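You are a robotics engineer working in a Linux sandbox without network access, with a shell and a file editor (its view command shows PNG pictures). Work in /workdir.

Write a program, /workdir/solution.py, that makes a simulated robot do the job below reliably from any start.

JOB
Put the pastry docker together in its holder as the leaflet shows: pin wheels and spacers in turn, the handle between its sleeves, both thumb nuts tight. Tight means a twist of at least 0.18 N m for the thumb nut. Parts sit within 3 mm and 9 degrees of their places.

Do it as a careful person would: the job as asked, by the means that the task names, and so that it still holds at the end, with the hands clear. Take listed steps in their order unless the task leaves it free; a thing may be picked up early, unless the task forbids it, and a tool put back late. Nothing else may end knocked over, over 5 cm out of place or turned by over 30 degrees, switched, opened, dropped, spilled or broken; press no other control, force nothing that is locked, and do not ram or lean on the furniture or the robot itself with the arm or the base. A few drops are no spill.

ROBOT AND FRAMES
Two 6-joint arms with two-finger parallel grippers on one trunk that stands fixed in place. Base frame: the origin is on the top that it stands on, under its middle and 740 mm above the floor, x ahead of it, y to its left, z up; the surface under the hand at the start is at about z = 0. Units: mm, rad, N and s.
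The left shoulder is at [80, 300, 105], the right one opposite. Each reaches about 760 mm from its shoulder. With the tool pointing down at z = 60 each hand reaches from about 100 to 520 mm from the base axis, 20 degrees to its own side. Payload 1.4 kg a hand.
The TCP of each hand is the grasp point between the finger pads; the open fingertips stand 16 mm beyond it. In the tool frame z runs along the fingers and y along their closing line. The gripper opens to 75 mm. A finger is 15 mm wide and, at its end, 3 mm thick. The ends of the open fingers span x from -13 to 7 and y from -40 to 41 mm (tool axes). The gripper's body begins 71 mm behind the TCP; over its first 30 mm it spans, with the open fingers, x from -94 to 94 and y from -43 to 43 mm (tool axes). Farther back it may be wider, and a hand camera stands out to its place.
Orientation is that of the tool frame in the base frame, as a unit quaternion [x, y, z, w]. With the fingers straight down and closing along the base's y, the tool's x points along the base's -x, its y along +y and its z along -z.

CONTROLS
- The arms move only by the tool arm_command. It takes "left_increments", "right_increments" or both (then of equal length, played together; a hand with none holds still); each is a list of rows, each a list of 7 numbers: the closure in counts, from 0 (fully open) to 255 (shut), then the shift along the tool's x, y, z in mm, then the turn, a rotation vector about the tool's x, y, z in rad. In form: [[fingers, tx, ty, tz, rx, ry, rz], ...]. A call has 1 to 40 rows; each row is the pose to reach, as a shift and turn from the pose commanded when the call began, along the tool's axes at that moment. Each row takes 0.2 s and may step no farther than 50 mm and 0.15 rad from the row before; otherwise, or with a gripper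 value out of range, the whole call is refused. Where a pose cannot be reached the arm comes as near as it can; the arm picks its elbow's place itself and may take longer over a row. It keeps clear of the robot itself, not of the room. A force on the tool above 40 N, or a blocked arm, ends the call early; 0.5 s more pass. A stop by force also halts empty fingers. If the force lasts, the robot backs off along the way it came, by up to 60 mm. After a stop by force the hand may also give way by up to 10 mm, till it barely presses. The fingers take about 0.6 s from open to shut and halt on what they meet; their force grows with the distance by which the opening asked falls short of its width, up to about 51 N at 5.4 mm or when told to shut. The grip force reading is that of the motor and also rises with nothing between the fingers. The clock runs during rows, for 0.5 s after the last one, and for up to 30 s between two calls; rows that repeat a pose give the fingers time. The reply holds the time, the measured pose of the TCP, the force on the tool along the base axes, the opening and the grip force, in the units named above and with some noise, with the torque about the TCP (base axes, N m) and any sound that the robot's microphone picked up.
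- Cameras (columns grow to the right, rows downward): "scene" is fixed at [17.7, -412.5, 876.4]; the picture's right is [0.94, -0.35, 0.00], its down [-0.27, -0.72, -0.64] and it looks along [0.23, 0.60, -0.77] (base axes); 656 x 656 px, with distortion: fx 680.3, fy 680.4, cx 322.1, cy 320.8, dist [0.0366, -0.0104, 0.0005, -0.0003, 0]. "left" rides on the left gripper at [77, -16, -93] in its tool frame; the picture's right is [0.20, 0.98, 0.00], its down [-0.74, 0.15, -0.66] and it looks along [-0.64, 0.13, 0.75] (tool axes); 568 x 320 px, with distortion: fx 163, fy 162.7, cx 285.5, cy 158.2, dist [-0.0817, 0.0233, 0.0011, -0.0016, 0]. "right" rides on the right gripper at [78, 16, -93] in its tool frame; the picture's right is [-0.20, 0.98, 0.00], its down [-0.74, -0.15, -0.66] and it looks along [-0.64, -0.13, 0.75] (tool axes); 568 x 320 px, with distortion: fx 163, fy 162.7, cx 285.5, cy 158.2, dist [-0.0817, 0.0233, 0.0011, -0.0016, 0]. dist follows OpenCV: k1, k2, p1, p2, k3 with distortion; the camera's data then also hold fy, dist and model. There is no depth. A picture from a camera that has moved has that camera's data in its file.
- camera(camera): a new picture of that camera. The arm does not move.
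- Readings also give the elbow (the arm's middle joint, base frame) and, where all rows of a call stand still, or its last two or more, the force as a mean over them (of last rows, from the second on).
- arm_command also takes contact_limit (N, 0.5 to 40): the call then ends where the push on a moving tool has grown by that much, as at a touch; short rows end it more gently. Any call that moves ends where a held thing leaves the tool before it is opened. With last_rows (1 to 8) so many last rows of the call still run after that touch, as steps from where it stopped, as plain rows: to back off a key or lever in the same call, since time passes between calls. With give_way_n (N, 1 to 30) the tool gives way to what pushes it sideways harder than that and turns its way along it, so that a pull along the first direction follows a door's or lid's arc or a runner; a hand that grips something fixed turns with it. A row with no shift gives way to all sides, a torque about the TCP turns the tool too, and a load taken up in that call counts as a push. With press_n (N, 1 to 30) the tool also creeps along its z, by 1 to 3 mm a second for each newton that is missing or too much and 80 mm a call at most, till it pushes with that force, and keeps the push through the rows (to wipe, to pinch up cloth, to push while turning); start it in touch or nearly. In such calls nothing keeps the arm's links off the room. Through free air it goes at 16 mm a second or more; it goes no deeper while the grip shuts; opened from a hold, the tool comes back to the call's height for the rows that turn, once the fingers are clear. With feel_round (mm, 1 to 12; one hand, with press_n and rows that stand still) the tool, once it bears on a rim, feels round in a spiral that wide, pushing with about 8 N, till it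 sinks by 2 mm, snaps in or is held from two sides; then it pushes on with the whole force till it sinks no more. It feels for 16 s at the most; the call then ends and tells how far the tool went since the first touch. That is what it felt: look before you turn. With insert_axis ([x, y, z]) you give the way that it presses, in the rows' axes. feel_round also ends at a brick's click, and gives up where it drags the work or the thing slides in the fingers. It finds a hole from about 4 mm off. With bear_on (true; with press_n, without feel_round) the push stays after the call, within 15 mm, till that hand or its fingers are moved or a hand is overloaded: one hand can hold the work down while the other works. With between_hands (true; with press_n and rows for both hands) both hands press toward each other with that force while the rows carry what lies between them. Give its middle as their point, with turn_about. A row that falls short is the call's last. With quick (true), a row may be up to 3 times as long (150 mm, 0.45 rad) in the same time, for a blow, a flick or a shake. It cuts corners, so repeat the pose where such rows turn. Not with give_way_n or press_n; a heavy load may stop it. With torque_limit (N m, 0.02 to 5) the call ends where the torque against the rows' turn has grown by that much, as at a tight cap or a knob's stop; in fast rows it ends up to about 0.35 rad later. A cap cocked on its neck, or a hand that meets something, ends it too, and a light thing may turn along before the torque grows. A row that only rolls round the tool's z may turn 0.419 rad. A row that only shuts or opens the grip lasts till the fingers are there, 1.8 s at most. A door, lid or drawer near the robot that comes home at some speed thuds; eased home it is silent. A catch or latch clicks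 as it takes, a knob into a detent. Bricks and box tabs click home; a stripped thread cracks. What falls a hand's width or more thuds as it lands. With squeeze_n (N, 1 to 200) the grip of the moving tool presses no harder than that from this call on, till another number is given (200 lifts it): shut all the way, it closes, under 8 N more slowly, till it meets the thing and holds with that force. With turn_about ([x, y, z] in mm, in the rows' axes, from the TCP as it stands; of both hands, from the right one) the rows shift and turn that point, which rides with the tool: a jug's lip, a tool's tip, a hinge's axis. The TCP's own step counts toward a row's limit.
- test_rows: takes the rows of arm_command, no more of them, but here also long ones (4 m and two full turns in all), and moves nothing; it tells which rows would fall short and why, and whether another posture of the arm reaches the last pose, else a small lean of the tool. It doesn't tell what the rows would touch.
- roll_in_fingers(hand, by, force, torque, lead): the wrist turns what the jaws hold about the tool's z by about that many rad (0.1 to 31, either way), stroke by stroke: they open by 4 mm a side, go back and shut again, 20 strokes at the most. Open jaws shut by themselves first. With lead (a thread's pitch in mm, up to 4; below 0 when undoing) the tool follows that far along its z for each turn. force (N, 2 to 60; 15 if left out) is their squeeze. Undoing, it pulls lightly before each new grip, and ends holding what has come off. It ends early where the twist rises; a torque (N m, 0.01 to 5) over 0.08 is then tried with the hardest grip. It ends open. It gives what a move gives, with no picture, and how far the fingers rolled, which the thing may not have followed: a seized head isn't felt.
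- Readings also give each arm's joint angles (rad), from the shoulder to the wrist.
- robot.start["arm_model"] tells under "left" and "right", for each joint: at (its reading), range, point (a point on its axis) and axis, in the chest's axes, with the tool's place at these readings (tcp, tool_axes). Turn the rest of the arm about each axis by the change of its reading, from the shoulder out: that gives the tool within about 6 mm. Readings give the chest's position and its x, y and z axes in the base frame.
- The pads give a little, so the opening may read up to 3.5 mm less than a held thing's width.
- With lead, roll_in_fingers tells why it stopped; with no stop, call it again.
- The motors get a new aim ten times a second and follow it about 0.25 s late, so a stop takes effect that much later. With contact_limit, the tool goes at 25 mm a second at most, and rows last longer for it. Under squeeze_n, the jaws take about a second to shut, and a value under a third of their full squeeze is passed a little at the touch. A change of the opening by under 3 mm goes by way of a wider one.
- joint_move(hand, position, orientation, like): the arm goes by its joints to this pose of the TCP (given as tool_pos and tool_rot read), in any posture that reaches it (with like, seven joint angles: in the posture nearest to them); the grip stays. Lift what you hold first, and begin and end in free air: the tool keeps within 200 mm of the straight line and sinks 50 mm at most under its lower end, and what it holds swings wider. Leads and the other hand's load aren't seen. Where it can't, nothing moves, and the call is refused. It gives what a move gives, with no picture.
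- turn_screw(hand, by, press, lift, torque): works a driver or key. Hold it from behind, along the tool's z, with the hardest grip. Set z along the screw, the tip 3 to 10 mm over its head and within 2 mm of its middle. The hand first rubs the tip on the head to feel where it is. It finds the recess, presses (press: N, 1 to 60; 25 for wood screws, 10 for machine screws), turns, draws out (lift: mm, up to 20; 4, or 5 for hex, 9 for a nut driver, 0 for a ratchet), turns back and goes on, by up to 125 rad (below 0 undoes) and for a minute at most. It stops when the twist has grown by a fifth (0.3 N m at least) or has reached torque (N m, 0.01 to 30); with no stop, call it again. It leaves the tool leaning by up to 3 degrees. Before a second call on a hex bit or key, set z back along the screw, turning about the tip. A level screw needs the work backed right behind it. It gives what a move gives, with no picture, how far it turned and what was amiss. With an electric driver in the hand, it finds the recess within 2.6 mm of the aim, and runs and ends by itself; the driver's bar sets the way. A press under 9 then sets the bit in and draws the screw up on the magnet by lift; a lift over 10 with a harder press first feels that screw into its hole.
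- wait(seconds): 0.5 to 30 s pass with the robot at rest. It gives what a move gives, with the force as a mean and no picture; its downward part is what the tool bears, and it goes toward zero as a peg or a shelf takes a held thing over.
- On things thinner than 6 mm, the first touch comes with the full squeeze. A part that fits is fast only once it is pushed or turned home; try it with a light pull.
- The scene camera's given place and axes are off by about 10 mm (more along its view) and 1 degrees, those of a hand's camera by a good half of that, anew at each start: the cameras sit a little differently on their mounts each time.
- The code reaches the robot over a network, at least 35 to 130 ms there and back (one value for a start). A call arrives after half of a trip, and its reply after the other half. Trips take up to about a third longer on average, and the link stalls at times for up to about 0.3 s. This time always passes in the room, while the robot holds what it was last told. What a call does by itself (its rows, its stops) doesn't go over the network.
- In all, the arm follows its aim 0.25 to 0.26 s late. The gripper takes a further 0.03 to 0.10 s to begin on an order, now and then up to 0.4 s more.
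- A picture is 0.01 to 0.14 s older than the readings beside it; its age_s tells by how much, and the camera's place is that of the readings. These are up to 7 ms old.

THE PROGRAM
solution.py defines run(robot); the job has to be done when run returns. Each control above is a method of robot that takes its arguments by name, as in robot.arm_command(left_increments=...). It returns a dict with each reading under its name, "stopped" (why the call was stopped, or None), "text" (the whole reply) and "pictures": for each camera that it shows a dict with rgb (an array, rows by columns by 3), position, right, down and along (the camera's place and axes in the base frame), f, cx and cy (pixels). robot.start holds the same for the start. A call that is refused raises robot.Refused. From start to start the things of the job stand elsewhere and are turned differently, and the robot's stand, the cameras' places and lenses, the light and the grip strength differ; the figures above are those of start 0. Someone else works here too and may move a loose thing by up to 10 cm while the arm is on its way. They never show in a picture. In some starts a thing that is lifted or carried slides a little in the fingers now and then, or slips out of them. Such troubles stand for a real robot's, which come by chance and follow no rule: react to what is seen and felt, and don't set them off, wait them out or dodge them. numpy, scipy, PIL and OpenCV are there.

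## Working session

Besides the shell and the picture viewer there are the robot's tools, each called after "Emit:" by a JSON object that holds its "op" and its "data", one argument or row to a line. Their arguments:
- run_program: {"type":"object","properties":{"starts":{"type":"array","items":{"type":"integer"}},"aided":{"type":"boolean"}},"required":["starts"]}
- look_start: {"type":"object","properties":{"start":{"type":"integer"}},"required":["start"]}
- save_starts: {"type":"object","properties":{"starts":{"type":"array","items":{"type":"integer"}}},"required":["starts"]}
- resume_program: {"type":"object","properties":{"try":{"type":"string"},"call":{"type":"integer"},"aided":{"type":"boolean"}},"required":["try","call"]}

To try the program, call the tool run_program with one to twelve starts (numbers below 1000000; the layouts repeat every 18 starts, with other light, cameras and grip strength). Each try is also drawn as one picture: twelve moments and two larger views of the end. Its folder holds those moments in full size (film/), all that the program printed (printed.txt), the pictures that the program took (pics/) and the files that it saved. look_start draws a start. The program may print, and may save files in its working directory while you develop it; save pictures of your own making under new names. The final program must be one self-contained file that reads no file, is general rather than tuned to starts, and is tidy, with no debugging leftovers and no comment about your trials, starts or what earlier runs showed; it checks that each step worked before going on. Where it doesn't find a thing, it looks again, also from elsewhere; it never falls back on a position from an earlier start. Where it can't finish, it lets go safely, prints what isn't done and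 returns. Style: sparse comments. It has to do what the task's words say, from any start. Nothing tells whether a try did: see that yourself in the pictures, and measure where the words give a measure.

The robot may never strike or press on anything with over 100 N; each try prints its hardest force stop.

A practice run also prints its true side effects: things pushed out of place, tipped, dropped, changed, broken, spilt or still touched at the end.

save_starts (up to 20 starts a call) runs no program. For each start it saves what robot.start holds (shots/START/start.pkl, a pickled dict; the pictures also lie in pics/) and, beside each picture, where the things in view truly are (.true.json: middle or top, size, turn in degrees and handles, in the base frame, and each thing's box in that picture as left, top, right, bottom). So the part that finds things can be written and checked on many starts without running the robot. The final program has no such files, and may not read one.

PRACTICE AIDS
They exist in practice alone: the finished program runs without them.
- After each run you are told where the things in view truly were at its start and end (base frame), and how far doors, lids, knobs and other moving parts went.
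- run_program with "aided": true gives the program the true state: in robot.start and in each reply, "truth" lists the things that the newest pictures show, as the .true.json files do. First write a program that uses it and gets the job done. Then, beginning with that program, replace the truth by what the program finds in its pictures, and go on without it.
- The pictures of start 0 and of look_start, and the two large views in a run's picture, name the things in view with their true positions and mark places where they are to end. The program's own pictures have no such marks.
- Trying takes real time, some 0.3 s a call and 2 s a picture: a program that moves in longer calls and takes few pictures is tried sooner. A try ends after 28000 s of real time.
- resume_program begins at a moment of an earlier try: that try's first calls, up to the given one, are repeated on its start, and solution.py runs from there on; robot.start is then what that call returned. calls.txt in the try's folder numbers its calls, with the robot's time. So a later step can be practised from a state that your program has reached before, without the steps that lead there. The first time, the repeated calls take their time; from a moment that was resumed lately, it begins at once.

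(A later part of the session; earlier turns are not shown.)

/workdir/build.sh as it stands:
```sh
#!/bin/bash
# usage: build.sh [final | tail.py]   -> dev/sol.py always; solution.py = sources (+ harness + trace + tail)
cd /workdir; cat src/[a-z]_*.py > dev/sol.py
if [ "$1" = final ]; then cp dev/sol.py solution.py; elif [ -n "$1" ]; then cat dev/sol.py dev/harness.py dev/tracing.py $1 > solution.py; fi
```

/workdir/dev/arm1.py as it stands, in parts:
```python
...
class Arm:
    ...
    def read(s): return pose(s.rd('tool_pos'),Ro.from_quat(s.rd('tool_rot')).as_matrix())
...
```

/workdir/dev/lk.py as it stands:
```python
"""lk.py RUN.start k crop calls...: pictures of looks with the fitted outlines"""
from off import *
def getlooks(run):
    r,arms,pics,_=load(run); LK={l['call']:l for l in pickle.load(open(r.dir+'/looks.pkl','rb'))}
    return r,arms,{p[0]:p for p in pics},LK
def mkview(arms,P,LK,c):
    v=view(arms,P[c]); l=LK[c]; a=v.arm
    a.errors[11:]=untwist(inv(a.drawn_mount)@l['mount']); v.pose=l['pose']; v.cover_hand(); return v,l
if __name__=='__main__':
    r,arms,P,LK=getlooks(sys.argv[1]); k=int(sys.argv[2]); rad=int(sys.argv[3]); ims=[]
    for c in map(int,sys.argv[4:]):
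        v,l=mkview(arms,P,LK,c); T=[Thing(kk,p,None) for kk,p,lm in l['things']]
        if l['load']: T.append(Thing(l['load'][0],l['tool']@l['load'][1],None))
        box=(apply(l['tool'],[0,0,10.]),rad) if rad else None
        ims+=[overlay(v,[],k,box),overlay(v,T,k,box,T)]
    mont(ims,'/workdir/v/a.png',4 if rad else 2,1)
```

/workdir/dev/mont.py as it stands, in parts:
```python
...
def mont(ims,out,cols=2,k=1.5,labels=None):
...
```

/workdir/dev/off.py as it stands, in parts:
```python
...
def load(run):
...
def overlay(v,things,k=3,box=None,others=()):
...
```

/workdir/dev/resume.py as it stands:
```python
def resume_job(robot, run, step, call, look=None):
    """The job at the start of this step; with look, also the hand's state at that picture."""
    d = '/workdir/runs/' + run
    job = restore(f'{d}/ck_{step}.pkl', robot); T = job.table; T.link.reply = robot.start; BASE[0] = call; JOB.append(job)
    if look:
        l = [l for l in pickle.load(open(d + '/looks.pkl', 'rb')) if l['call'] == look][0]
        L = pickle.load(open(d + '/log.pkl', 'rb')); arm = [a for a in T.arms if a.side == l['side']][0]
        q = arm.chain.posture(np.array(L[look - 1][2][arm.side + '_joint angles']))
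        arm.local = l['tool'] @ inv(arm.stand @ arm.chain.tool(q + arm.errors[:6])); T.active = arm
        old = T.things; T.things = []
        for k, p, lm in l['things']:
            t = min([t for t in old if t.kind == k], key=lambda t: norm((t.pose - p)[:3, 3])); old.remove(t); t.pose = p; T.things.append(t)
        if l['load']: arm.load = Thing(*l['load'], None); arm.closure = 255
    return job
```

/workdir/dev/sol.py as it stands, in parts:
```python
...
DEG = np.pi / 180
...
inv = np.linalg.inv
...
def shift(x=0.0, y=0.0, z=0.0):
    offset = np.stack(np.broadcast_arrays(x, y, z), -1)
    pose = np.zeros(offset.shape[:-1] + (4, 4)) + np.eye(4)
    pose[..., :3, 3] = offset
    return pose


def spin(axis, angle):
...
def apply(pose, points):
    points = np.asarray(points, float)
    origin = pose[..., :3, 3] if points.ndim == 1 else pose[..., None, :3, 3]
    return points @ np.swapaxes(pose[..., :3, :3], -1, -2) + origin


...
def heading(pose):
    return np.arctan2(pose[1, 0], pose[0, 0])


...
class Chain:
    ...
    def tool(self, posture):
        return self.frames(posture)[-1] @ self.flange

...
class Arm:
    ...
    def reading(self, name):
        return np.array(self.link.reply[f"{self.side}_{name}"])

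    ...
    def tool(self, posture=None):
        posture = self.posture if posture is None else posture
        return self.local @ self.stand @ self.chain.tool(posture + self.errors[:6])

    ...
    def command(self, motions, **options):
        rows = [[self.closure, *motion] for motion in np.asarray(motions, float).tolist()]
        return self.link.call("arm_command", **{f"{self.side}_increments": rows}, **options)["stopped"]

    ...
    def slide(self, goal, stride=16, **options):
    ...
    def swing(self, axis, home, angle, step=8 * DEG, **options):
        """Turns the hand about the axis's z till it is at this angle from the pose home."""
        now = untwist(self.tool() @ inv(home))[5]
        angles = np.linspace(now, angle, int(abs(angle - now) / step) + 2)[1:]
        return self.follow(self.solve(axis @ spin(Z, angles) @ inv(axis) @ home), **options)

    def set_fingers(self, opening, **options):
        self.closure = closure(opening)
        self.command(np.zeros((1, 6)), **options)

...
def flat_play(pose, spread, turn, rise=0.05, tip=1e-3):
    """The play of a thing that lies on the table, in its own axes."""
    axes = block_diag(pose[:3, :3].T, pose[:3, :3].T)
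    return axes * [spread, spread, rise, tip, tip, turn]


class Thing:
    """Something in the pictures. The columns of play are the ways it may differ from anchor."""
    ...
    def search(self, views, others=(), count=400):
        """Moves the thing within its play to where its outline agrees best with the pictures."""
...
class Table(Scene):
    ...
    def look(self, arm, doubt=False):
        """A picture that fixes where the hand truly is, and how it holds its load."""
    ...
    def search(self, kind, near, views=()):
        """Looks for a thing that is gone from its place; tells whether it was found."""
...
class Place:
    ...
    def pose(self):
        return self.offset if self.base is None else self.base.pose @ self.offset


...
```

```bash
cd /workdir; tail -14 runs/029_start28/trace.txt | cut -c1-200; tail -12 runs/029_start26/trace.txt | cut -c1-200; cd dev; python3 - <<'E'
import pickle,numpy as np
np.set_printoptions(precision=2,suppress=True,linewidth=200)
L=pickle.load(open('../runs/029_start28/log.pkl','rb'))
for i in range(len(L)-22,len(L)):
    n,k,x=L[i]; rows=k.get('right_increments'); 
    if 'left_tool_pos' in x: print(i,n,len(rows) if rows else '',np.array(rows[-1]) if rows else '',x['right_tool_pos'],np.array(x['right_contact_force']),np.array(x['right_wrist_torque']),x['right_grip_width'],x['stopped'])
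E
```

```text
[202 295s]   look r[32, -4, 4, -14, 20, 59] fix [0.3 0.5 0.2] n10  frame [ 0.  -0.  -0.1] [0.2 0.1 0.4]
[202 295s]   confirm plate 0.81
[202 295s] pick nut [ 304.9 -289.2    7. ] right tilt 32
[205 301s]   look r[-8, -17, 39, -39, 25, 58] fix [-0.1 -0.   0.1] n12  frame [ 0.4 -0.1 -0.1] [ 0.1  0.1 -0.2]
[205 301s]   refind nut True 0.74 [-0.  0. -0.]
[215 310s]   picked w24.1
[218 316s]   look r[34, -5, 5, -18, 25, 56] fix [0.9 0.1 0.3] n9 load nut 0.54 d[ 0.8 -0.4  0.3] [-1.  0. -0.] w24.1 frame [ 0.1 -0.7 -0.1] [-0.4  0.3 -0.5]
[223 320s]   approach [0 0] [0.5 0.5]
[224 322s]   sink 14.1 -> 8.9 (aim 10.0) (3,) [0.1 0.3] n1 rz 185.2 F [3.  1.1 2. ] w24.1
[231 328s]   look r[32, -4, 3, -17, 27, 56] fix [0.6 0.6 0.5] n10  frame [-0.2 -0.2 -0. ] [-0.3  0.3  0.2]
[239 336s]   swing -0/0 dz 0.2 rz 182.5 T 0.01 w24.2 
[241 340s]   swing 1/0 dz -0.7 rz 184.8 T 0.08 w37.1 
[245 345s]   swing 58/105 dz 5.3 rz 189.1 T 0.08 w0.0 stopped in row 10 (right hand): the held
[247 350s] SETBACK the nut slipped out < check_hold<line_up<run<run<<module><_run_code<_run_module_as_main
[149 240s]   look l[-54, 17, -20, -20, -13, -33] fix [ 0.8 -1.1  0.6] n9  frame [ 0.3  0.4 -0. ] [-0.1 -0.2  0. ]
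[149 240s]   confirm plate 0.81
[149 240s] pick nut [ 314.9 -230.9    7. ] left tilt 40
[152 246s]   look l[-65, 47, -38, -51, -7, -7] fix [ 1.8 -2.2  2.3] n3 
[152 246s]   refind nut True 0.66 [-0. -0. -0.]
[161 255s]   picked w24.7
[164 262s]   look l[-66, 8, -8, -22, 37, 61] fix [ 0.5 -0.1  0.8] n10 load nut 0.61 d[-0.7 -0.2 -0. ] [ 1.  0. -0.] w24.7 frame [ 0.4  0.  -0.1] [ 0.4  0.  -0.1]
[166 264s]   approach [0 0] [ 0.1 -0.2]
[167 266s]   sink 13.9 -> 9.4 (aim 10.0) (3,) [ 2.  -0.5] n1 rz 190.9 F [-0.1 -1.8  7. ] w24.7
[171 270s] NOTE heard: thud
[174 273s]   look l[-67, 8, -7, -23, 39, 61] fix [ 0.8 -0.3  0.5] n8  frame [ 0.3 -0.1 -0.1] [0.3 0.1 0. ]
[182 281s] SETBACK the nut slipped out < check_hold<line_up<run<run<<module><_run_code<_run_module_as_main
226 arm_command 1 [255.    -0.25   0.89   0.69  -0.    -0.    -0.  ] [286.9, -105.3, 181.4] [-1.5 -1.1 -1.2] [-0.11 -0.09 -0.03] 24.2 None
227 arm_command 1 [255.    -0.62   0.7    0.36  -0.    -0.    -0.  ] [286.4, -104.4, 181.3] [ 0.  -1.5 -0.5] [-0.13 -0.03  0.09] 24.2 None
228 arm_command 1 [112.   0.   0.   0.   0.   0.   0.] [285.6, -104.3, 180.9] [ 1.2 -0.5  0.2] [-0.04 -0.03  0.  ] 42.3 None
229 arm_command 3 [112.    -9.94  -1.49 -17.14   0.     0.    -0.  ] [287.3, -105.2, 200.6] [-3.3 -0.3 -2.1] [ 0.   -0.02 -0.03] 42.3 None
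230 wait   [287.3, -105.2, 200.7] [-1.7  0.  -1.9] [-0.05 -0.02  0.01] 42.3 None
232 arm_command 2 [112.     3.56   0.84   5.06  -0.     0.    -0.  ] [287.5, -104.4, 195.4] [ 0.5 -0.6  1.2] [-0.03  0.02 -0.03] 42.3 None
233 arm_command 2 [112.     7.74   0.91  10.74   0.01   0.    -0.  ] [286.0, -104.7, 182.0] [0.7 0.5 1.1] [-0.02  0.03  0.03] 42.3 None
234 arm_command 1 [112.     0.2   -0.41  -0.51   0.     0.     0.  ] [286.4, -105.5, 182.1] [1.  0.2 1.9] [0.   0.03 0.  ] 42.3 None
235 arm_command 1 [112.    -0.41  -0.23  -0.14   0.     0.     0.  ] [286.4, -105.5, 182.0] [1.5 0.8 1.4] [0.   0.05 0.  ] 42.3 None
236 arm_command 1 [112.    -0.41  -0.3   -0.14   0.     0.     0.  ] [286.0, -104.4, 182.1] [ 2.5  0.1 -0.2] [0.01 0.03 0.05] 42.3 None
237 arm_command 1 [112.     0.27  -0.51  -0.67  -0.    -0.     0.  ] [286.5, -105.0, 183.0] [ 1. -1. -3.] [0.07 0.02 0.07] 42.3 None
238 arm_command 1 [255.   0.   0.   0.   0.   0.   0.] [286.6, -105.1, 182.8] [-1.4 -0.1 -0.3] [ 0.03 -0.02  0.  ] 24.2 None
239 arm_command 1 [255.    -0.09  -0.15   0.33  -0.    -0.    -0.  ] [286.6, -105.1, 182.8] [-0.1 -0.1 -0.8] [-0.01 -0.04  0.01] 24.2 None
240 arm_command 1 [129.   0.   0.   0.   0.   0.   0.] [286.7, -105.2, 182.8] [-0.6  0.  -1.3] [ 0.    0.02 -0.03] 37.1 None
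241 arm_command 14 [129.    -3.86   7.18  -1.4    1.     0.03   1.53] [278.9, -102.3, 185.2] [-1.4 -3.8 -3.8] [ 0.06 -0.01  0.08] 37.1 None
242 arm_command 1 [129.    -0.35  -0.67  -0.45   0.01  -0.     0.  ] [278.9, -102.6, 185.1] [-0.5 -2.4 -1.6] [0.03 0.02 0.03] 37.1 None
243 arm_command 1 [129.    -0.35  -0.41  -0.29   0.     0.    -0.  ] [279.4, -103.6, 186.8] [-1.5 -2.1 -2.3] [ 0.04 -0.04  0.  ] 37.1 None
244 arm_command 1 [255.   0.   0.   0.   0.   0.   0.] [279.5, -103.2, 186.9] [-1.1 -1.5 -0.3] [-0.06 -0.01 -0.01] 24.5 None
245 arm_command 14 [255.    -4.02  -0.22   6.82  -1.01  -0.04  -1.53] [289.8, -100.8, 189.2] [ 1.1 -0.4 -0.2] [0.03 0.04 0.08] 0.0 stopped in row 10 (right hand): the held thing left the tool; the commanded pose is now the measured one
246 arm_command 6 [255.    -7.94  -0.78 -11.46  -0.     0.     0.  ] [289.1, -102.2, 202.5] [-1.8 -1.5 -2.1] [ 0.01 -0.03 -0.01] 0.0 None
247 arm_command 12 [255.     6.92  -0.36   2.66  -0.48   0.02  -0.69] [285.6, -105.6, 196.7] [-2.3 -0.8 -1.5] [ 0.04 -0.03 -0.02] 0.0 None
```

```bash
cd /workdir; cat > dev/r5.py <<'E'
def nut_height(T, arm, place):
    view = T.look(arm); res = []
    for h in range(-1, 13):
        t = Thing('nut', place.pose @ shift(z=h), flat_play(place.pose, 0.7, 0.2, 0.3)); s = t.search([view], T.things, 150); res.append((round(float(s), 2), h))
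    return max(res)[1], max(res)[0]
def trial(job, arm, place, what, x):
    T = job.table; load = arm.load
    over = lambda: (inv(place.pose) @ arm.tool() @ load.pose)[2, 3]
    seat = shift(z=-over()) @ arm.tool(); axis = shift(*place.pose[:3, 3])
    if what == 'tilt':
        p = shift(*apply(place.pose, [0, 0, 11])) @ spin(Z, heading(seat)); arm.slide(p @ spin(Y, x * DEG) @ inv(p) @ arm.tool())
        arm.swing(axis, arm.tool(), -105 * DEG, press_n=3, insert_axis=arm.down)
    if what == 'fast': arm.slide(shift(z=x) @ seat, 14)
    if what == 'press':
        for k in range(3): arm.command(np.zeros((10, 6)), press_n=x, insert_axis=arm.down); print('  %.1f' % over(), arm.reading('contact_force'))
    h1, F = over(), arm.reading('contact_force'); here = arm.tool()
    arm.load = None; arm.set_fingers(42); arm.slide(shift(z=24 - h1) @ here)
    print(what, x, 'then %.1f' % h1, 'F', F, '-> nut at', nut_height(T, arm, place))
@logged
def run(robot):
    try:
        job = resume_job(robot, '029_start28', 0, 224, 218); T = job.table; arm = T.active; place = job.places[14]
        trial(job, arm, place, *WHAT)
    except Exception: traceback.print_exc(file=sys.stdout)
E
(cat dev/resume.py dev/r5.py; echo "WHAT=('fast',-3)") > dev/tail.py; ./build.sh dev/tail.py
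```

```text
(no output)
```

Emit:
{"op": "resume_program", "data": {
  "try": "029_start28",
  "call": 224
}}

```text
start 28: the program ran to its end; ended at 325 s after 5 calls; force stops 0; side effects: none; picture: runs/030_start28/film.png
truly, at the start (base frame, mm): docker frame middle [458.0, -445.0, 24.0], turned 168.0 degrees; pin wheel middle [250.0, 6.0, 7.0], turned 86.0 degrees; spacer ring middle [500.0, -210.0, 6.0], turned 171.0 degrees; pin wheel middle [192.0, 84.0, 7.0], turned 96.0 degrees; spacer ring middle [197.0, -122.0, 6.0], turned 49.0 degrees; pin wheel middle [300.0, 229.0, 7.0], turned 146.0 degrees; spacer ring middle [419.0, 225.0, 6.0], turned 68.0 degrees; pin wheel middle [474.0, 82.0, 7.0], turned 167.0 degrees; spacer ring middle [462.0, 0.0, 6.0], turned -108.0 degrees; pin wheel middle [386.0, 50.0, 7.0], turned -178.0 degrees; long sleeve middle [296.0, -241.0, 24.0], turned 93.0 degrees; long sleeve middle [428.0, -267.0, 24.0], turned 71.0 degrees; docker handle middle [209.0, -391.0, 12.0], turned -151.0 degrees; cheek plate middle [417.0, -83.0, 16.0], turned -125.0 degrees; thumb nut middle [306.0, -295.0, 7.0], turned -59.0 degrees; thumb nut middle [429.0, -218.0, 7.0], turned 101.0 degrees
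truly, at the end (base frame, mm): docker frame middle [281.0, -130.0, 86.0], turned -90.0 degrees; pin wheel middle [250.0, 6.0, 7.0], turned 86.0 degrees; spacer ring middle [500.0, -210.0, 6.0], turned 171.0 degrees; pin wheel middle [192.0, 84.0, 7.0], turned 96.0 degrees; spacer ring middle [197.0, -122.0, 6.0], turned 49.0 degrees; pin wheel middle [300.0, 229.0, 7.0], turned 146.0 degrees; spacer ring middle [419.0, 225.0, 6.0], turned 68.0 degrees; pin wheel middle [474.0, 82.0, 7.0], turned 167.0 degrees; spacer ring middle [462.0, 0.0, 6.0], turned -108.0 degrees; pin wheel middle [386.0, 50.0, 7.0], turned -178.0 degrees; long sleeve middle [428.0, -267.0, 24.0], turned 71.0 degrees; docker handle middle [209.0, -391.0, 12.0], turned -151.0 degrees; cheek plate middle [281.0, -129.0, 152.0], turned -90.0 degrees; thumb nut middle [281.0, -102.0, 167.0], turned -19.0 degrees; small drying board middle [416.0, -83.0, 7.0], turned -125.0 degrees; leaflet middle [631.0, -103.0, 133.0], turned -91.0 degrees
fast -3 then 3.0 F [ 0.6 -2.1 15.7] -> nut at (4, 0.1)
```

```bash
cd /workdir; (cat dev/resume.py dev/r5.py; echo "WHAT=('tilt',10)") > dev/tail.py; ./build.sh dev/tail.py; ls runs/030_start28/pics | tail -3; cat runs/030_start28/trace.txt; python3 dev/mont.py 30.28 2 2 0-400
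```

```text
260_right.json
260_right.png
[229 325s]   look r[32, -5, 4, -18, 28, 56] fix [ 4.1 -0.5  1.1] n10  frame [-0.9 -1.7  0.1] [ 2.4 -0.1  3.4]
```

Emit:
{"op": "resume_program", "data": {
  "try": "029_start28",
  "call": 224
}}

```text
start 28: the program ran to its end; ended at 329 s after 6 calls; force stops 0; side effects: none; picture: runs/031_start28/film.png
truly, at the start (base frame, mm): docker frame middle [458.0, -445.0, 24.0], turned 168.0 degrees; pin wheel middle [250.0, 6.0, 7.0], turned 86.0 degrees; spacer ring middle [500.0, -210.0, 6.0], turned 171.0 degrees; pin wheel middle [192.0, 84.0, 7.0], turned 96.0 degrees; spacer ring middle [197.0, -122.0, 6.0], turned 49.0 degrees; pin wheel middle [300.0, 229.0, 7.0], turned 146.0 degrees; spacer ring middle [419.0, 225.0, 6.0], turned 68.0 degrees; pin wheel middle [474.0, 82.0, 7.0], turned 167.0 degrees; spacer ring middle [462.0, 0.0, 6.0], turned -108.0 degrees; pin wheel middle [386.0, 50.0, 7.0], turned -178.0 degrees; long sleeve middle [296.0, -241.0, 24.0], turned 93.0 degrees; long sleeve middle [428.0, -267.0, 24.0], turned 71.0 degrees; docker handle middle [209.0, -391.0, 12.0], turned -151.0 degrees; cheek plate middle [417.0, -83.0, 16.0], turned -125.0 degrees; thumb nut middle [306.0, -295.0, 7.0], turned -59.0 degrees; thumb nut middle [429.0, -218.0, 7.0], turned 101.0 degrees
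truly, at the end (base frame, mm): docker frame middle [281.0, -130.0, 86.0], turned -90.0 degrees; pin wheel middle [250.0, 6.0, 7.0], turned 86.0 degrees; spacer ring middle [500.0, -210.0, 6.0], turned 171.0 degrees; pin wheel middle [192.0, 84.0, 7.0], turned 96.0 degrees; pin wheel middle [300.0, 229.0, 7.0], turned 146.0 degrees; spacer ring middle [419.0, 225.0, 6.0], turned 68.0 degrees; pin wheel middle [474.0, 82.0, 7.0], turned 167.0 degrees; spacer ring middle [462.0, 0.0, 6.0], turned -108.0 degrees; pin wheel middle [386.0, 50.0, 7.0], turned -178.0 degrees; long sleeve middle [296.0, -241.0, 24.0], turned 93.0 degrees; long sleeve middle [428.0, -267.0, 24.0], turned 71.0 degrees; docker handle middle [209.0, -391.0, 12.0], turned -151.0 degrees; cheek plate middle [281.0, -130.0, 152.0], turned -90.0 degrees; thumb nut middle [281.0, -102.0, 167.0], turned -122.0 degrees; thumb nut middle [429.0, -218.0, 7.0], turned 101.0 degrees; small drying board middle [416.0, -83.0, 7.0], turned -125.0 degrees
tilt 10 then 4.3 F [0.  1.6 9.5] -> nut at (5, 0.34)
```

```bash
cd /workdir; python3 - <<'E'
s=open('dev/r5.py').read()
s=s.replace("    if what == 'fast'","""    if what == 'side':
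        arm.slide(shift(*x, 0) @ arm.tool()); print(arm.reading('contact_force'), (arm.tool() - seat)[:3, 3])
        arm.swing(shift(*apply(arm.tool(), load.middle)), shift(*x, 0) @ arm.tool(), -105 * DEG, press_n=3, insert_axis=arm.down)
    if what == 'fast'""")
open('dev/r5.py','w').write(s)
E
(cat dev/resume.py dev/r5.py; echo "WHAT=('side',(3,2))") > dev/tail.py; ./build.sh dev/tail.py; cat runs/031_start28/trace.txt
```

```text
[226 325s]   swing -105/-105 dz -3.8 rz 182.5 T 0.05 w24.2 
[230 329s]   look r[58, -8, 9, -21, -43, -63] fix [0.9 0.6 4.4] n10  frame [-0.2 -0.9  0. ] [ 2.2  0.2 -3.5]
```

Emit:
{"op": "resume_program", "data": {
  "try": "029_start28",
  "call": 224
}}

```text
start 28: the program ran to its end; ended at 328 s after 6 calls; force stops 0; side effects: none; picture: runs/032_start28/film.png
truly, at the start (base frame, mm): docker frame middle [458.0, -445.0, 24.0], turned 168.0 degrees; pin wheel middle [250.0, 6.0, 7.0], turned 86.0 degrees; spacer ring middle [500.0, -210.0, 6.0], turned 171.0 degrees; pin wheel middle [192.0, 84.0, 7.0], turned 96.0 degrees; spacer ring middle [197.0, -122.0, 6.0], turned 49.0 degrees; pin wheel middle [300.0, 229.0, 7.0], turned 146.0 degrees; spacer ring middle [419.0, 225.0, 6.0], turned 68.0 degrees; pin wheel middle [474.0, 82.0, 7.0], turned 167.0 degrees; spacer ring middle [462.0, 0.0, 6.0], turned -108.0 degrees; pin wheel middle [386.0, 50.0, 7.0], turned -178.0 degrees; long sleeve middle [296.0, -241.0, 24.0], turned 93.0 degrees; long sleeve middle [428.0, -267.0, 24.0], turned 71.0 degrees; docker handle middle [209.0, -391.0, 12.0], turned -151.0 degrees; cheek plate middle [417.0, -83.0, 16.0], turned -125.0 degrees; thumb nut middle [306.0, -295.0, 7.0], turned -59.0 degrees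; thumb nut middle [429.0, -218.0, 7.0], turned 101.0 degrees
truly, at the end (base frame, mm): docker frame middle [281.0, -130.0, 86.0], turned -90.0 degrees; pin wheel middle [250.0, 6.0, 7.0], turned 86.0 degrees; spacer ring middle [500.0, -210.0, 6.0], turned 171.0 degrees; pin wheel middle [192.0, 84.0, 7.0], turned 96.0 degrees; spacer ring middle [197.0, -122.0, 6.0], turned 49.0 degrees; pin wheel middle [300.0, 229.0, 7.0], turned 146.0 degrees; spacer ring middle [419.0, 225.0, 6.0], turned 68.0 degrees; pin wheel middle [474.0, 82.0, 7.0], turned 167.0 degrees; spacer ring middle [462.0, 0.0, 6.0], turned -108.0 degrees; pin wheel middle [386.0, 50.0, 7.0], turned -178.0 degrees; long sleeve middle [296.0, -241.0, 24.0], turned 93.0 degrees; long sleeve middle [428.0, -267.0, 24.0], turned 71.0 degrees; docker handle middle [209.0, -391.0, 12.0], turned -151.0 degrees; cheek plate middle [282.0, -129.0, 152.0], turned -90.0 degrees; thumb nut middle [281.0, -102.0, 167.0], turned -120.0 degrees; thumb nut middle [429.0, -218.0, 7.0], turned 101.0 degrees
[-2.1 -0.9 -0.6] [2.7 0.7 8.1]
side (3, 2) then 4.2 F [-1.3  0.7  9.9] -> nut at (5, 0.57)
```

```bash
cd /workdir; python3 - <<'E'
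s=open('dev/r5.py').read()
s=s.replace("    if what == 'fast'","""    if what == 'harsh':
        p = shift(*apply(place.pose, [0, 0, 11])) @ spin(Z, heading(seat)); arm.slide(p @ shift(x[0], x[1]) @ spin(X, x[2] * DEG) @ spin(Y, x[3] * DEG) @ inv(p) @ arm.tool()); print(arm.reading('contact_force'), (arm.tool() - seat)[:3, 3])
        arm.swing(shift(*apply(arm.tool(), load.middle)), arm.tool(), -105 * DEG, press_n=6, insert_axis=arm.down)
    if what == 'fast'""")
open('dev/r5.py','w').write(s)
E
(cat dev/resume.py dev/r5.py; echo "WHAT=('harsh',(5,0,0,-16))") > dev/tail.py; ./build.sh dev/tail.py; python3 - <<'E'
import pickle,numpy as np
np.set_printoptions(precision=2,suppress=True,linewidth=200)
L=pickle.load(open('/workdir/runs/027_start26/log.pkl','rb'))
for i in range(589,600):
    n,k,x=L[i]; rows=k.get('right_increments'); 
    if 'left_tool_pos' in x: print(i,n,len(rows) if rows else '',np.array(rows[-1]) if rows else '',x['right_tool_pos'],np.array(x['right_contact_force']),np.array(x['right_wrist_torque']),x['right_grip_width'],x['stopped'])
print(L[596][2]['text'][-400:])
E
```

```text
589 arm_command 2 [255.     2.44   7.29   2.8   -0.     0.     0.  ] [287.6, -10.4, 184.1] [2.9 0.9 1.5] [0.   0.03 0.04] 24.1 None
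590 arm_command 1 [255.    -0.95   0.04   0.03   0.    -0.     0.  ] [286.6, -9.4, 183.6] [3.1 1.2 1.7] [0.02 0.02 0.04] 24.1 None
591 arm_command 1 [255.     0.33  -0.18  -0.48   0.     0.    -0.  ] [286.8, -10.2, 184.6] [1.2 1.2 2.3] [-0.05  0.13 -0.05] 24.1 None
592 arm_command 1 [255.     0.24  -0.43   0.18  -0.    -0.     0.  ] [286.5, -10.1, 184.7] [1.6 0.3 1.7] [-0.01  0.04  0.  ] 24.1 None
593 arm_command 1 [255.     0.24  -0.43   0.18  -0.    -0.     0.  ] [286.7, -9.7, 184.6] [-4.4 -3.4 -3.3] [0.03 0.04 0.03] 24.1 None
594 arm_command 4 [255.   0.  -0.  -0.   0.   0.   0.] [286.6, -9.5, 181.6] [1.  0.3 4.9] [-0.03  0.03 -0.02] 24.1 None
595 arm_command 4 [255.   0.  -0.  -0.   0.   0.   0.] [288.0, -8.6, 178.7] [1.5 0.9 1.9] [0.   0.07 0.02] 24.1 None
596 arm_command 14 [255.    -3.89   6.79   1.12   1.23   0.07   1.36] [286.4, -9.2, 172.2] [-1.2 -4.1  6.8] [0.09 0.01 0.09] 24.1 None
597 arm_command 1 [115.   0.   0.   0.   0.   0.   0.] [285.0, -8.7, 169.5] [1.3 1.7 4.9] [-0.03  0.01  0.02] 41.2 None
598 arm_command 3 [115.   -19.22  -3.07 -18.39  -0.    -0.01   0.  ] [283.5, -9.9, 190.8] [0.7 3.3 0.9] [-0.02 -0.01 -0.01] 41.2 None
599 wait   [283.5, -9.9, 190.7] [1.1 1.6 0.5] [-0.01  0.01  0.  ] 41.2 None

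right_contact_force: [-1.2, -4.1, 6.8]
right_wrist_torque: [0.09, 0.01, 0.09]
right_grip_width: 24.1
right_finger_force: 52.2
right_joint angles: [1.117, 0.122, 0.0, 1.588, 1.054, 2.239, 0.892]
right_elbow: [82.9, -254.1, 368.7]
right joints allow a turn about the tool's z of: [1.047, -3.142]
chest position: [0.1, -0.0, 105.1]
chest axes: [[1.0, 0.0, 0.0001], [0.0, 1.0, 0.0], [-0.0001, 0.0, 1.0]]
```

Emit:
{"op": "resume_program", "data": {
  "try": "029_start28",
  "call": 224
}}

```text
start 28: the program ran to its end; ended at 329 s after 6 calls; force stops 0; side effects: none; picture: runs/033_start28/film.png
truly, at the start (base frame, mm): docker frame middle [458.0, -445.0, 24.0], turned 168.0 degrees; pin wheel middle [250.0, 6.0, 7.0], turned 86.0 degrees; spacer ring middle [500.0, -210.0, 6.0], turned 171.0 degrees; pin wheel middle [192.0, 84.0, 7.0], turned 96.0 degrees; spacer ring middle [197.0, -122.0, 6.0], turned 49.0 degrees; pin wheel middle [300.0, 229.0, 7.0], turned 146.0 degrees; spacer ring middle [419.0, 225.0, 6.0], turned 68.0 degrees; pin wheel middle [474.0, 82.0, 7.0], turned 167.0 degrees; spacer ring middle [462.0, 0.0, 6.0], turned -108.0 degrees; pin wheel middle [386.0, 50.0, 7.0], turned -178.0 degrees; long sleeve middle [296.0, -241.0, 24.0], turned 93.0 degrees; long sleeve middle [428.0, -267.0, 24.0], turned 71.0 degrees; docker handle middle [209.0, -391.0, 12.0], turned -151.0 degrees; cheek plate middle [417.0, -83.0, 16.0], turned -125.0 degrees; thumb nut middle [306.0, -295.0, 7.0], turned -59.0 degrees; thumb nut middle [429.0, -218.0, 7.0], turned 101.0 degrees
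truly, at the end (base frame, mm): docker frame middle [281.0, -130.0, 86.0], turned -90.0 degrees; pin wheel middle [250.0, 6.0, 7.0], turned 86.0 degrees; spacer ring middle [500.0, -210.0, 6.0], turned 171.0 degrees; pin wheel middle [192.0, 84.0, 7.0], turned 96.0 degrees; spacer ring middle [197.0, -122.0, 6.0], turned 49.0 degrees; pin wheel middle [300.0, 229.0, 7.0], turned 146.0 degrees; spacer ring middle [419.0, 225.0, 6.0], turned 68.0 degrees; pin wheel middle [474.0, 82.0, 7.0], turned 167.0 degrees; spacer ring middle [462.0, 0.0, 6.0], turned -108.0 degrees; pin wheel middle [386.0, 50.0, 7.0], turned -178.0 degrees; long sleeve middle [296.0, -241.0, 24.0], turned 93.0 degrees; long sleeve middle [428.0, -267.0, 24.0], turned 71.0 degrees; docker handle middle [209.0, -391.0, 12.0], turned -151.0 degrees; cheek plate middle [281.0, -129.0, 152.0], turned -90.0 degrees; thumb nut middle [281.0, -102.0, 167.0], turned -122.0 degrees; thumb nut middle [429.0, -218.0, 7.0], turned 101.0 degrees
[-1.3 -1.   0. ] [1.3 3.8 8.8]
harsh (5, 0, 0, -16) then 5.3 F [-2.2 -2.6 10.6] -> nut at (5, 0.75)
```

```bash
cd /workdir; sed -n '2,9p' runs/027_start26/trace.txt | cut -c1-170; grep -n "pick handle" -A3 runs/027_start26/trace.txt | cut -c1-150; cd dev; cat > t33.py <<'E'
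from lk import *
ims=[]
for spec in sys.argv[1:]:
    run,c,x,y=spec.split(':'); r,arms,P,LK=getlooks(run); v,l=mkview(arms,P,LK,int(c))
    im=overlay(v,[],8,([float(x),float(y),10],30)); ims.append((255*(im/255.)**.5).astype(np.uint8))
mont(ims,'/workdir/v/a.png',4,1)
E
grep "look" ../runs/027_start26/trace.txt | head -4 | cut -c1-40
```

```text
[81 134s] pick nut [ 263.4 -124.6    7. ] right tilt 16
[84 142s]   look r[39, -5, 28, -36, 1, 6] fix [ 0.6 -0.3  0.1] n15 
[84 142s]   refind nut True 0.82 [-0.  0. -0.]
[89 148s]   picked w24.7
[89 148s] set_down nut [ 215. -135.    0.]
[92 153s]   look r[46, -11, 32, -24, -15, -73] fix [ 0.2 -0.5 -0.1] n7 load nut 0.43 d[-1.9 -0.5 -0.2] [-2.  2.  0.] w24.7
[94 157s]   sink 11.9 -> 16.6 (aim -1.0) (3,) [ 7.  -1.3] n1 rz 34.8 F [-0.7 -2.8  6.8] w24.7
[96 159s] === step 0 frame
141:[393 593s] pick handle [ 148.5 -141.5   12.2] right tilt 20
142-[397 602s]   look r[67, -29, 44, -27, -15, -44] fix [ 0.7 -0.3 -0.5] n6 
143-[397 602s]   refind handle True 0.88 [5.6 1.9 0. ]
144-[405 610s]   picked w23.6
[84 142s]   look r[39, -5, 28, -36, 1, 6
[92 153s]   look r[46, -11, 32, -24, -15
[99 174s]   look r[-5, 14, 5, -22, 25, 8
[110 189s]   look r[83, 3, 50, -63, -61,
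```

```bash
cd /workdir/dev; python3 t33.py 27.26:84:263:-125 27.26:569:228:-180 27.20:615:350:133 27.20:636:385:89 27.18:$(grep -m1 -A1 "pick nut" ../runs/027_start18/trace.txt | tail -1 | sed 's/\[//;s/ .*//'):$(grep -m1 "pick nut" ../runs/027_start18/trace.txt | sed 's/.*nut \[ *//;s/  */:/;s/ .*//') 27.35:129:294:145 27.35:574:413:154 27.28:$(grep -m1 -A1 "pick nut" ../runs/027_start28/trace.txt | tail -1 | sed 's/\[//;s/ .*//'):305:-289; ls ../runs/027_start35/film
```

```text
00_0s.png
01_34s.png
02_75s.png
03_98s.png
04_202s.png
05_283s.png
06_393s.png
07_550s.png
08_753s.png
09_882s.png
10_1036s.png
11_1156s.png
```

View /workdir/v/a.png

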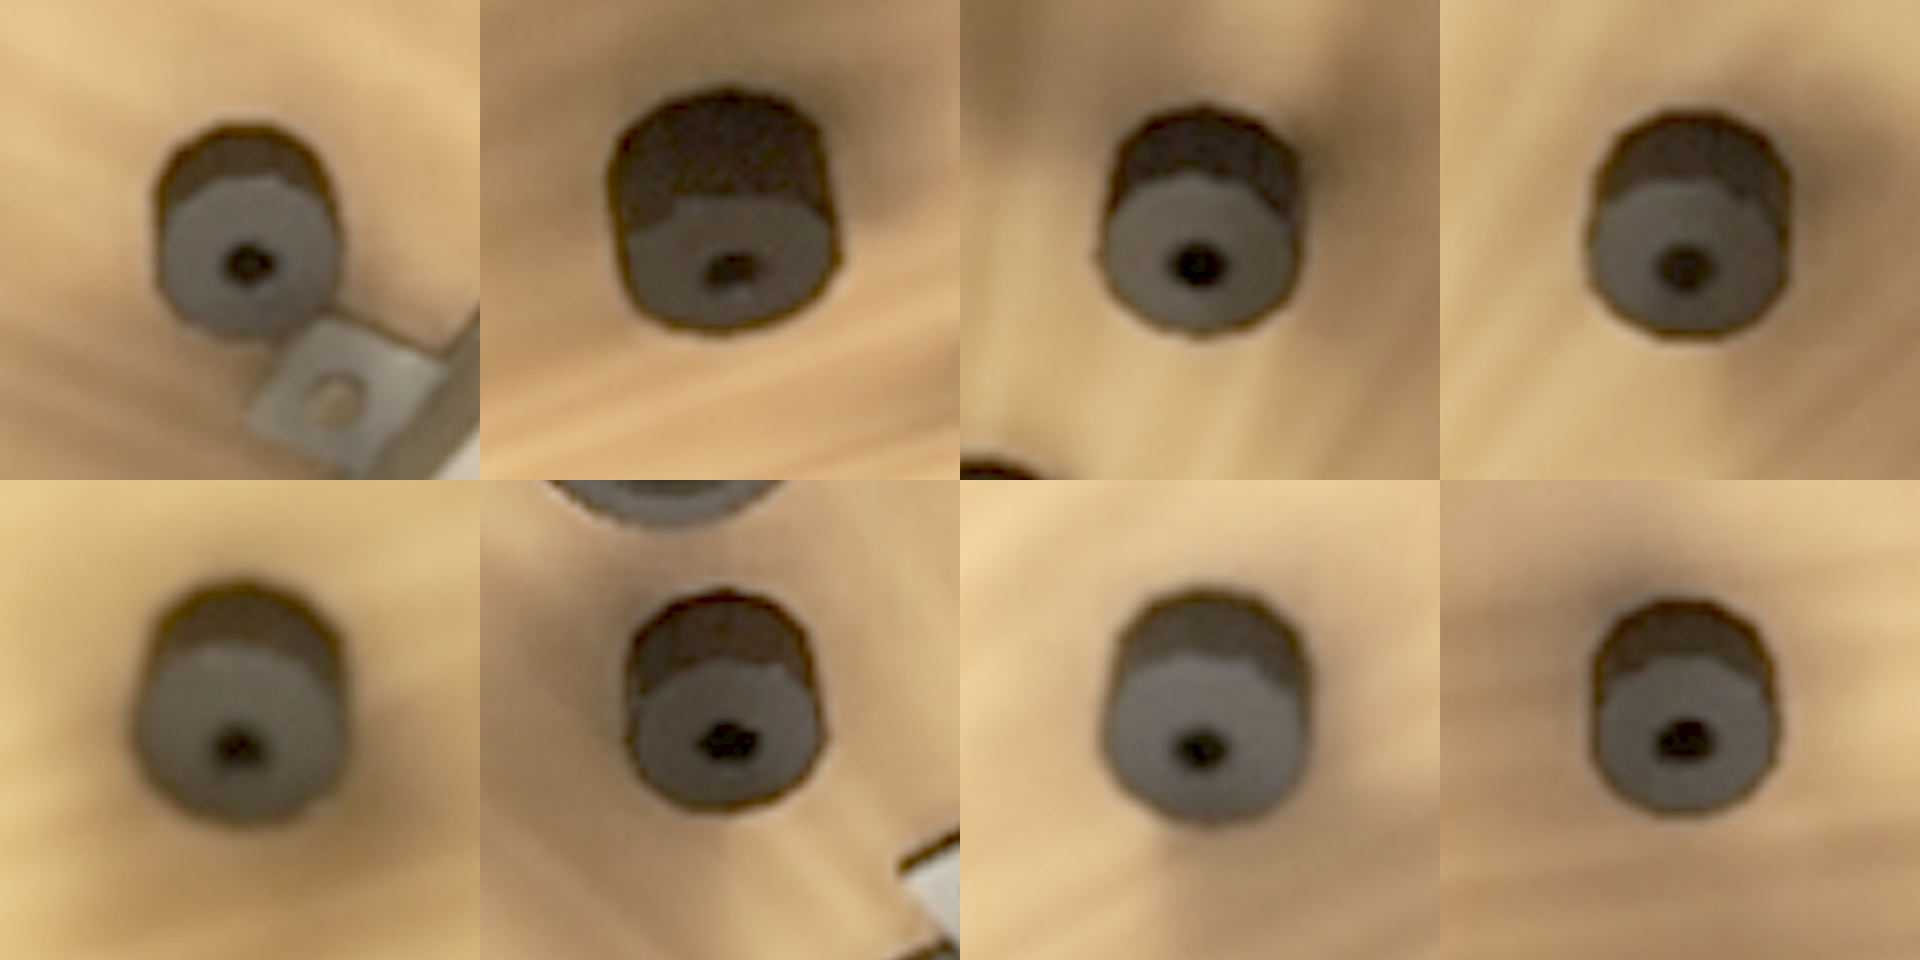

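```bash
cd /workdir; for s in 18 19 20 21 23 24 25 26 27 28 35; do echo -n "$s: "; grep "lowered" runs/027_start$s/trace.txt | sed 's/.* \([-0-9.]*\) *\]$/\1/' | xargs printf "%.0f "; echo -n " | sinks "; grep -c "approach" runs/027_start$s/trace.txt; done; grep -h "approach" runs/027_start*/trace.txt | awk '{print $4,$5,$6}' | sed 's/\].*//' | sort | uniq -c; grep -h "confirm" runs/027_start*/trace.txt | awk '{k=$4; v=$5; if(!(k in m)||v<m[k])m[k]=v; s[k]+=v; n[k]++} END{for(k in m)print k,"min",m[k],"mean",s[k]/n[k],n[k]}'; grep -h "refind .* True" runs/027_start*/trace.txt | awk '{k=$4; v=$6; if(!(k in m)||v<m[k])m[k]=v; s[k]+=v; n[k]++} END{for(k in m)print "refind",k,"min",m[k],"mean",s[k]/n[k],n[k]}'; sed -n '137,144p' runs/027_start35/trace.txt | cut -c1-150;  grep -n -i -B8 -A8 "gone from" runs/027_start19/trace.txt | cut -c1-130 | head -30
```

```text
18: 73 39 51 10 24 0 4 3 2 74 5 7  | sinks 24
19: 106 88 71 60 45 32 21 3 2 92 5 2  | sinks 24
20: 88 43 54 25 5 7 5 4 86 6 4  | sinks 27
21: 55 43 38 16 5 4  | sinks 10
23: 68 16 25 6 4 4 3 79 3 3  | sinks 24
24: 84 43 36 15 13 6 2  | sinks 11
25: 71 43 50 17 14 4 9 6 2 92  | sinks 18
26: 69 50 16 3 5 4 5 4 72 5 3  | sinks 26
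27: 108 61 83 38 58 7 30 1  | sinks 9
28: 55 38 30 15 2 10 4 2 79 2 3  | sinks 27
35: 83 62 72 32 8 8 3 82 2 17  | sinks 18
      1 [ 0.8 -1.4
      1 [ 1.5 -2.6
      2 [-0.8 -1.4
      1 [-0.8 1.4
      2 [-1.5 -2.6
      1 [-1.5 2.6
      5 [-1.6 0. 
      9 [-3 0
      3 [-3.2 0. 
      2 [-6 0
    130 [0 0
     18 [0. 0.
      9 [0. 6.5
      3 [0.8 1.4
      2 [1.5 2.6
      5 [1.6 0. 
     12 [3 0
      3 [3.2 0. 
      2 [6 0
      1 [9 0
      6 right hand out
spacer min 0.45 mean 0.739762 42
nut min 0.43 mean 0.544138 29
wheel min 0.55 mean 0.731154 52
plate min 0.54 mean 0.678333 6
frame min 0.68 mean 0.738182 11
handle min 0.70 mean 0.811429 7
sleeve min 0.47 mean 0.617333 15
refind spacer min 0.55 mean 0.8 43
refind wheel min 0.59 mean 0.803818 55
refind nut min 0.54 mean 0.740556 18
refind plate min 0.63 mean 0.70625 8
refind frame min 0.49 mean 0.635 18
refind handle min 0.53 mean 0.824444 9
refind sleeve min 0.56 mean 0.691667 18
[392 627s]   look l[-41, -7, 41, -11, 15, -35] fix [-2.   0.9 -0.3] n6  frame [0.4 0.6 0.1] [ 0.7  0.1 -0.1]
[392 627s]   refind wheel True 0.95 [-0.   0.1 -0. ]
[399 636s] SETBACK the wheel was missed < pick<advance<mount<work<run<run<run<<module><_run_code<_run_module_as_
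[401 638s] pick wheel [188.2 290.2   7. ] left tilt 28
[404 641s]   look l[-40, -7, 41, -11, 15, -34] fix [-1.1 -0.2 -0.6] n6  frame [0.2 0.1 0.1] [0.3 0.1 0. ]
[404 641s]   refind wheel True 0.95 [0.1 0.  0. ]
[411 648s] SETBACK the wheel was missed < pick<advance<mount<work<run<run<run<<module><_run_code<_run_module_as_
[413 651s] pick wheel [189.9 290.8   7. ] left tilt 28
169-[491 734s]   sink 93.0 -> 66.3 (aim 68.0) (4,) [0.2 0.4] n2 rz 162.6 F [ 1.4 -0.3  1. ] w23.7
170-[492 736s]   lowered [0.5 0.3 5.2]
171-[496 740s]   look l[-40, -23, 18, -8, 10, -52] fix [ 0.3 -0.2 -1.1] n6  frame [ 0.1  0.5 -0. ] [ 0.1 -0.   0.5]
172-[496 740s]   confirm handle 0.83
173-[496 740s] === step 12 sleeve
174-[496 740s] pick sleeve [304.  180.4  24. ] left tilt 24
175-[499 746s]   look l[-28, -11, 31, -36, 14, 26] fix [ 0.1 -0.6  0.6] n5  frame [-0.3  0.3  0.1] [-0.  -0.2  0.5]
176-[499 746s]   refind sleeve False 0.39 [0. 0. 0.]
177:[499 746s] SETBACK the sleeve is gone from its place < pick<advance<mount<work<run<run<run<<module><_run_code<_run_module_as_
178-[500 747s] SEARCH sleeve [304.8 180.   24. ]
179-[503 752s]   look l[-11, -14, 13, -24, -29, 80] fix [ 0.5 -0.   0.3] n3 
180-[506 755s]   look l[0, -16, 20, -19, -1, 71] fix [ 0.2 -0.1  0.1] n6  frame [-0.3 -0.1  0.1] [ 0.1 -0.3 -0.1]
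181-[506 755s] FOUND True sleeve [301.5 182.6  24. ] [ 0. -0.  1.] 0.79
182-[506 755s] pick sleeve [301.5 182.6  24. ] left tilt 24
183-[509 762s]   look l[-27, -13, 33, -36, 14, 25] fix [-0.1  0.3  0.4] n5  frame [-0.2  0.2  0.1] [ 0.1 -0.2  0.3]
184-[509 762s]   refind sleeve True 0.56 [ 0.2 -0.2  0. ]
185-[517 771s]   picked w21.5
```

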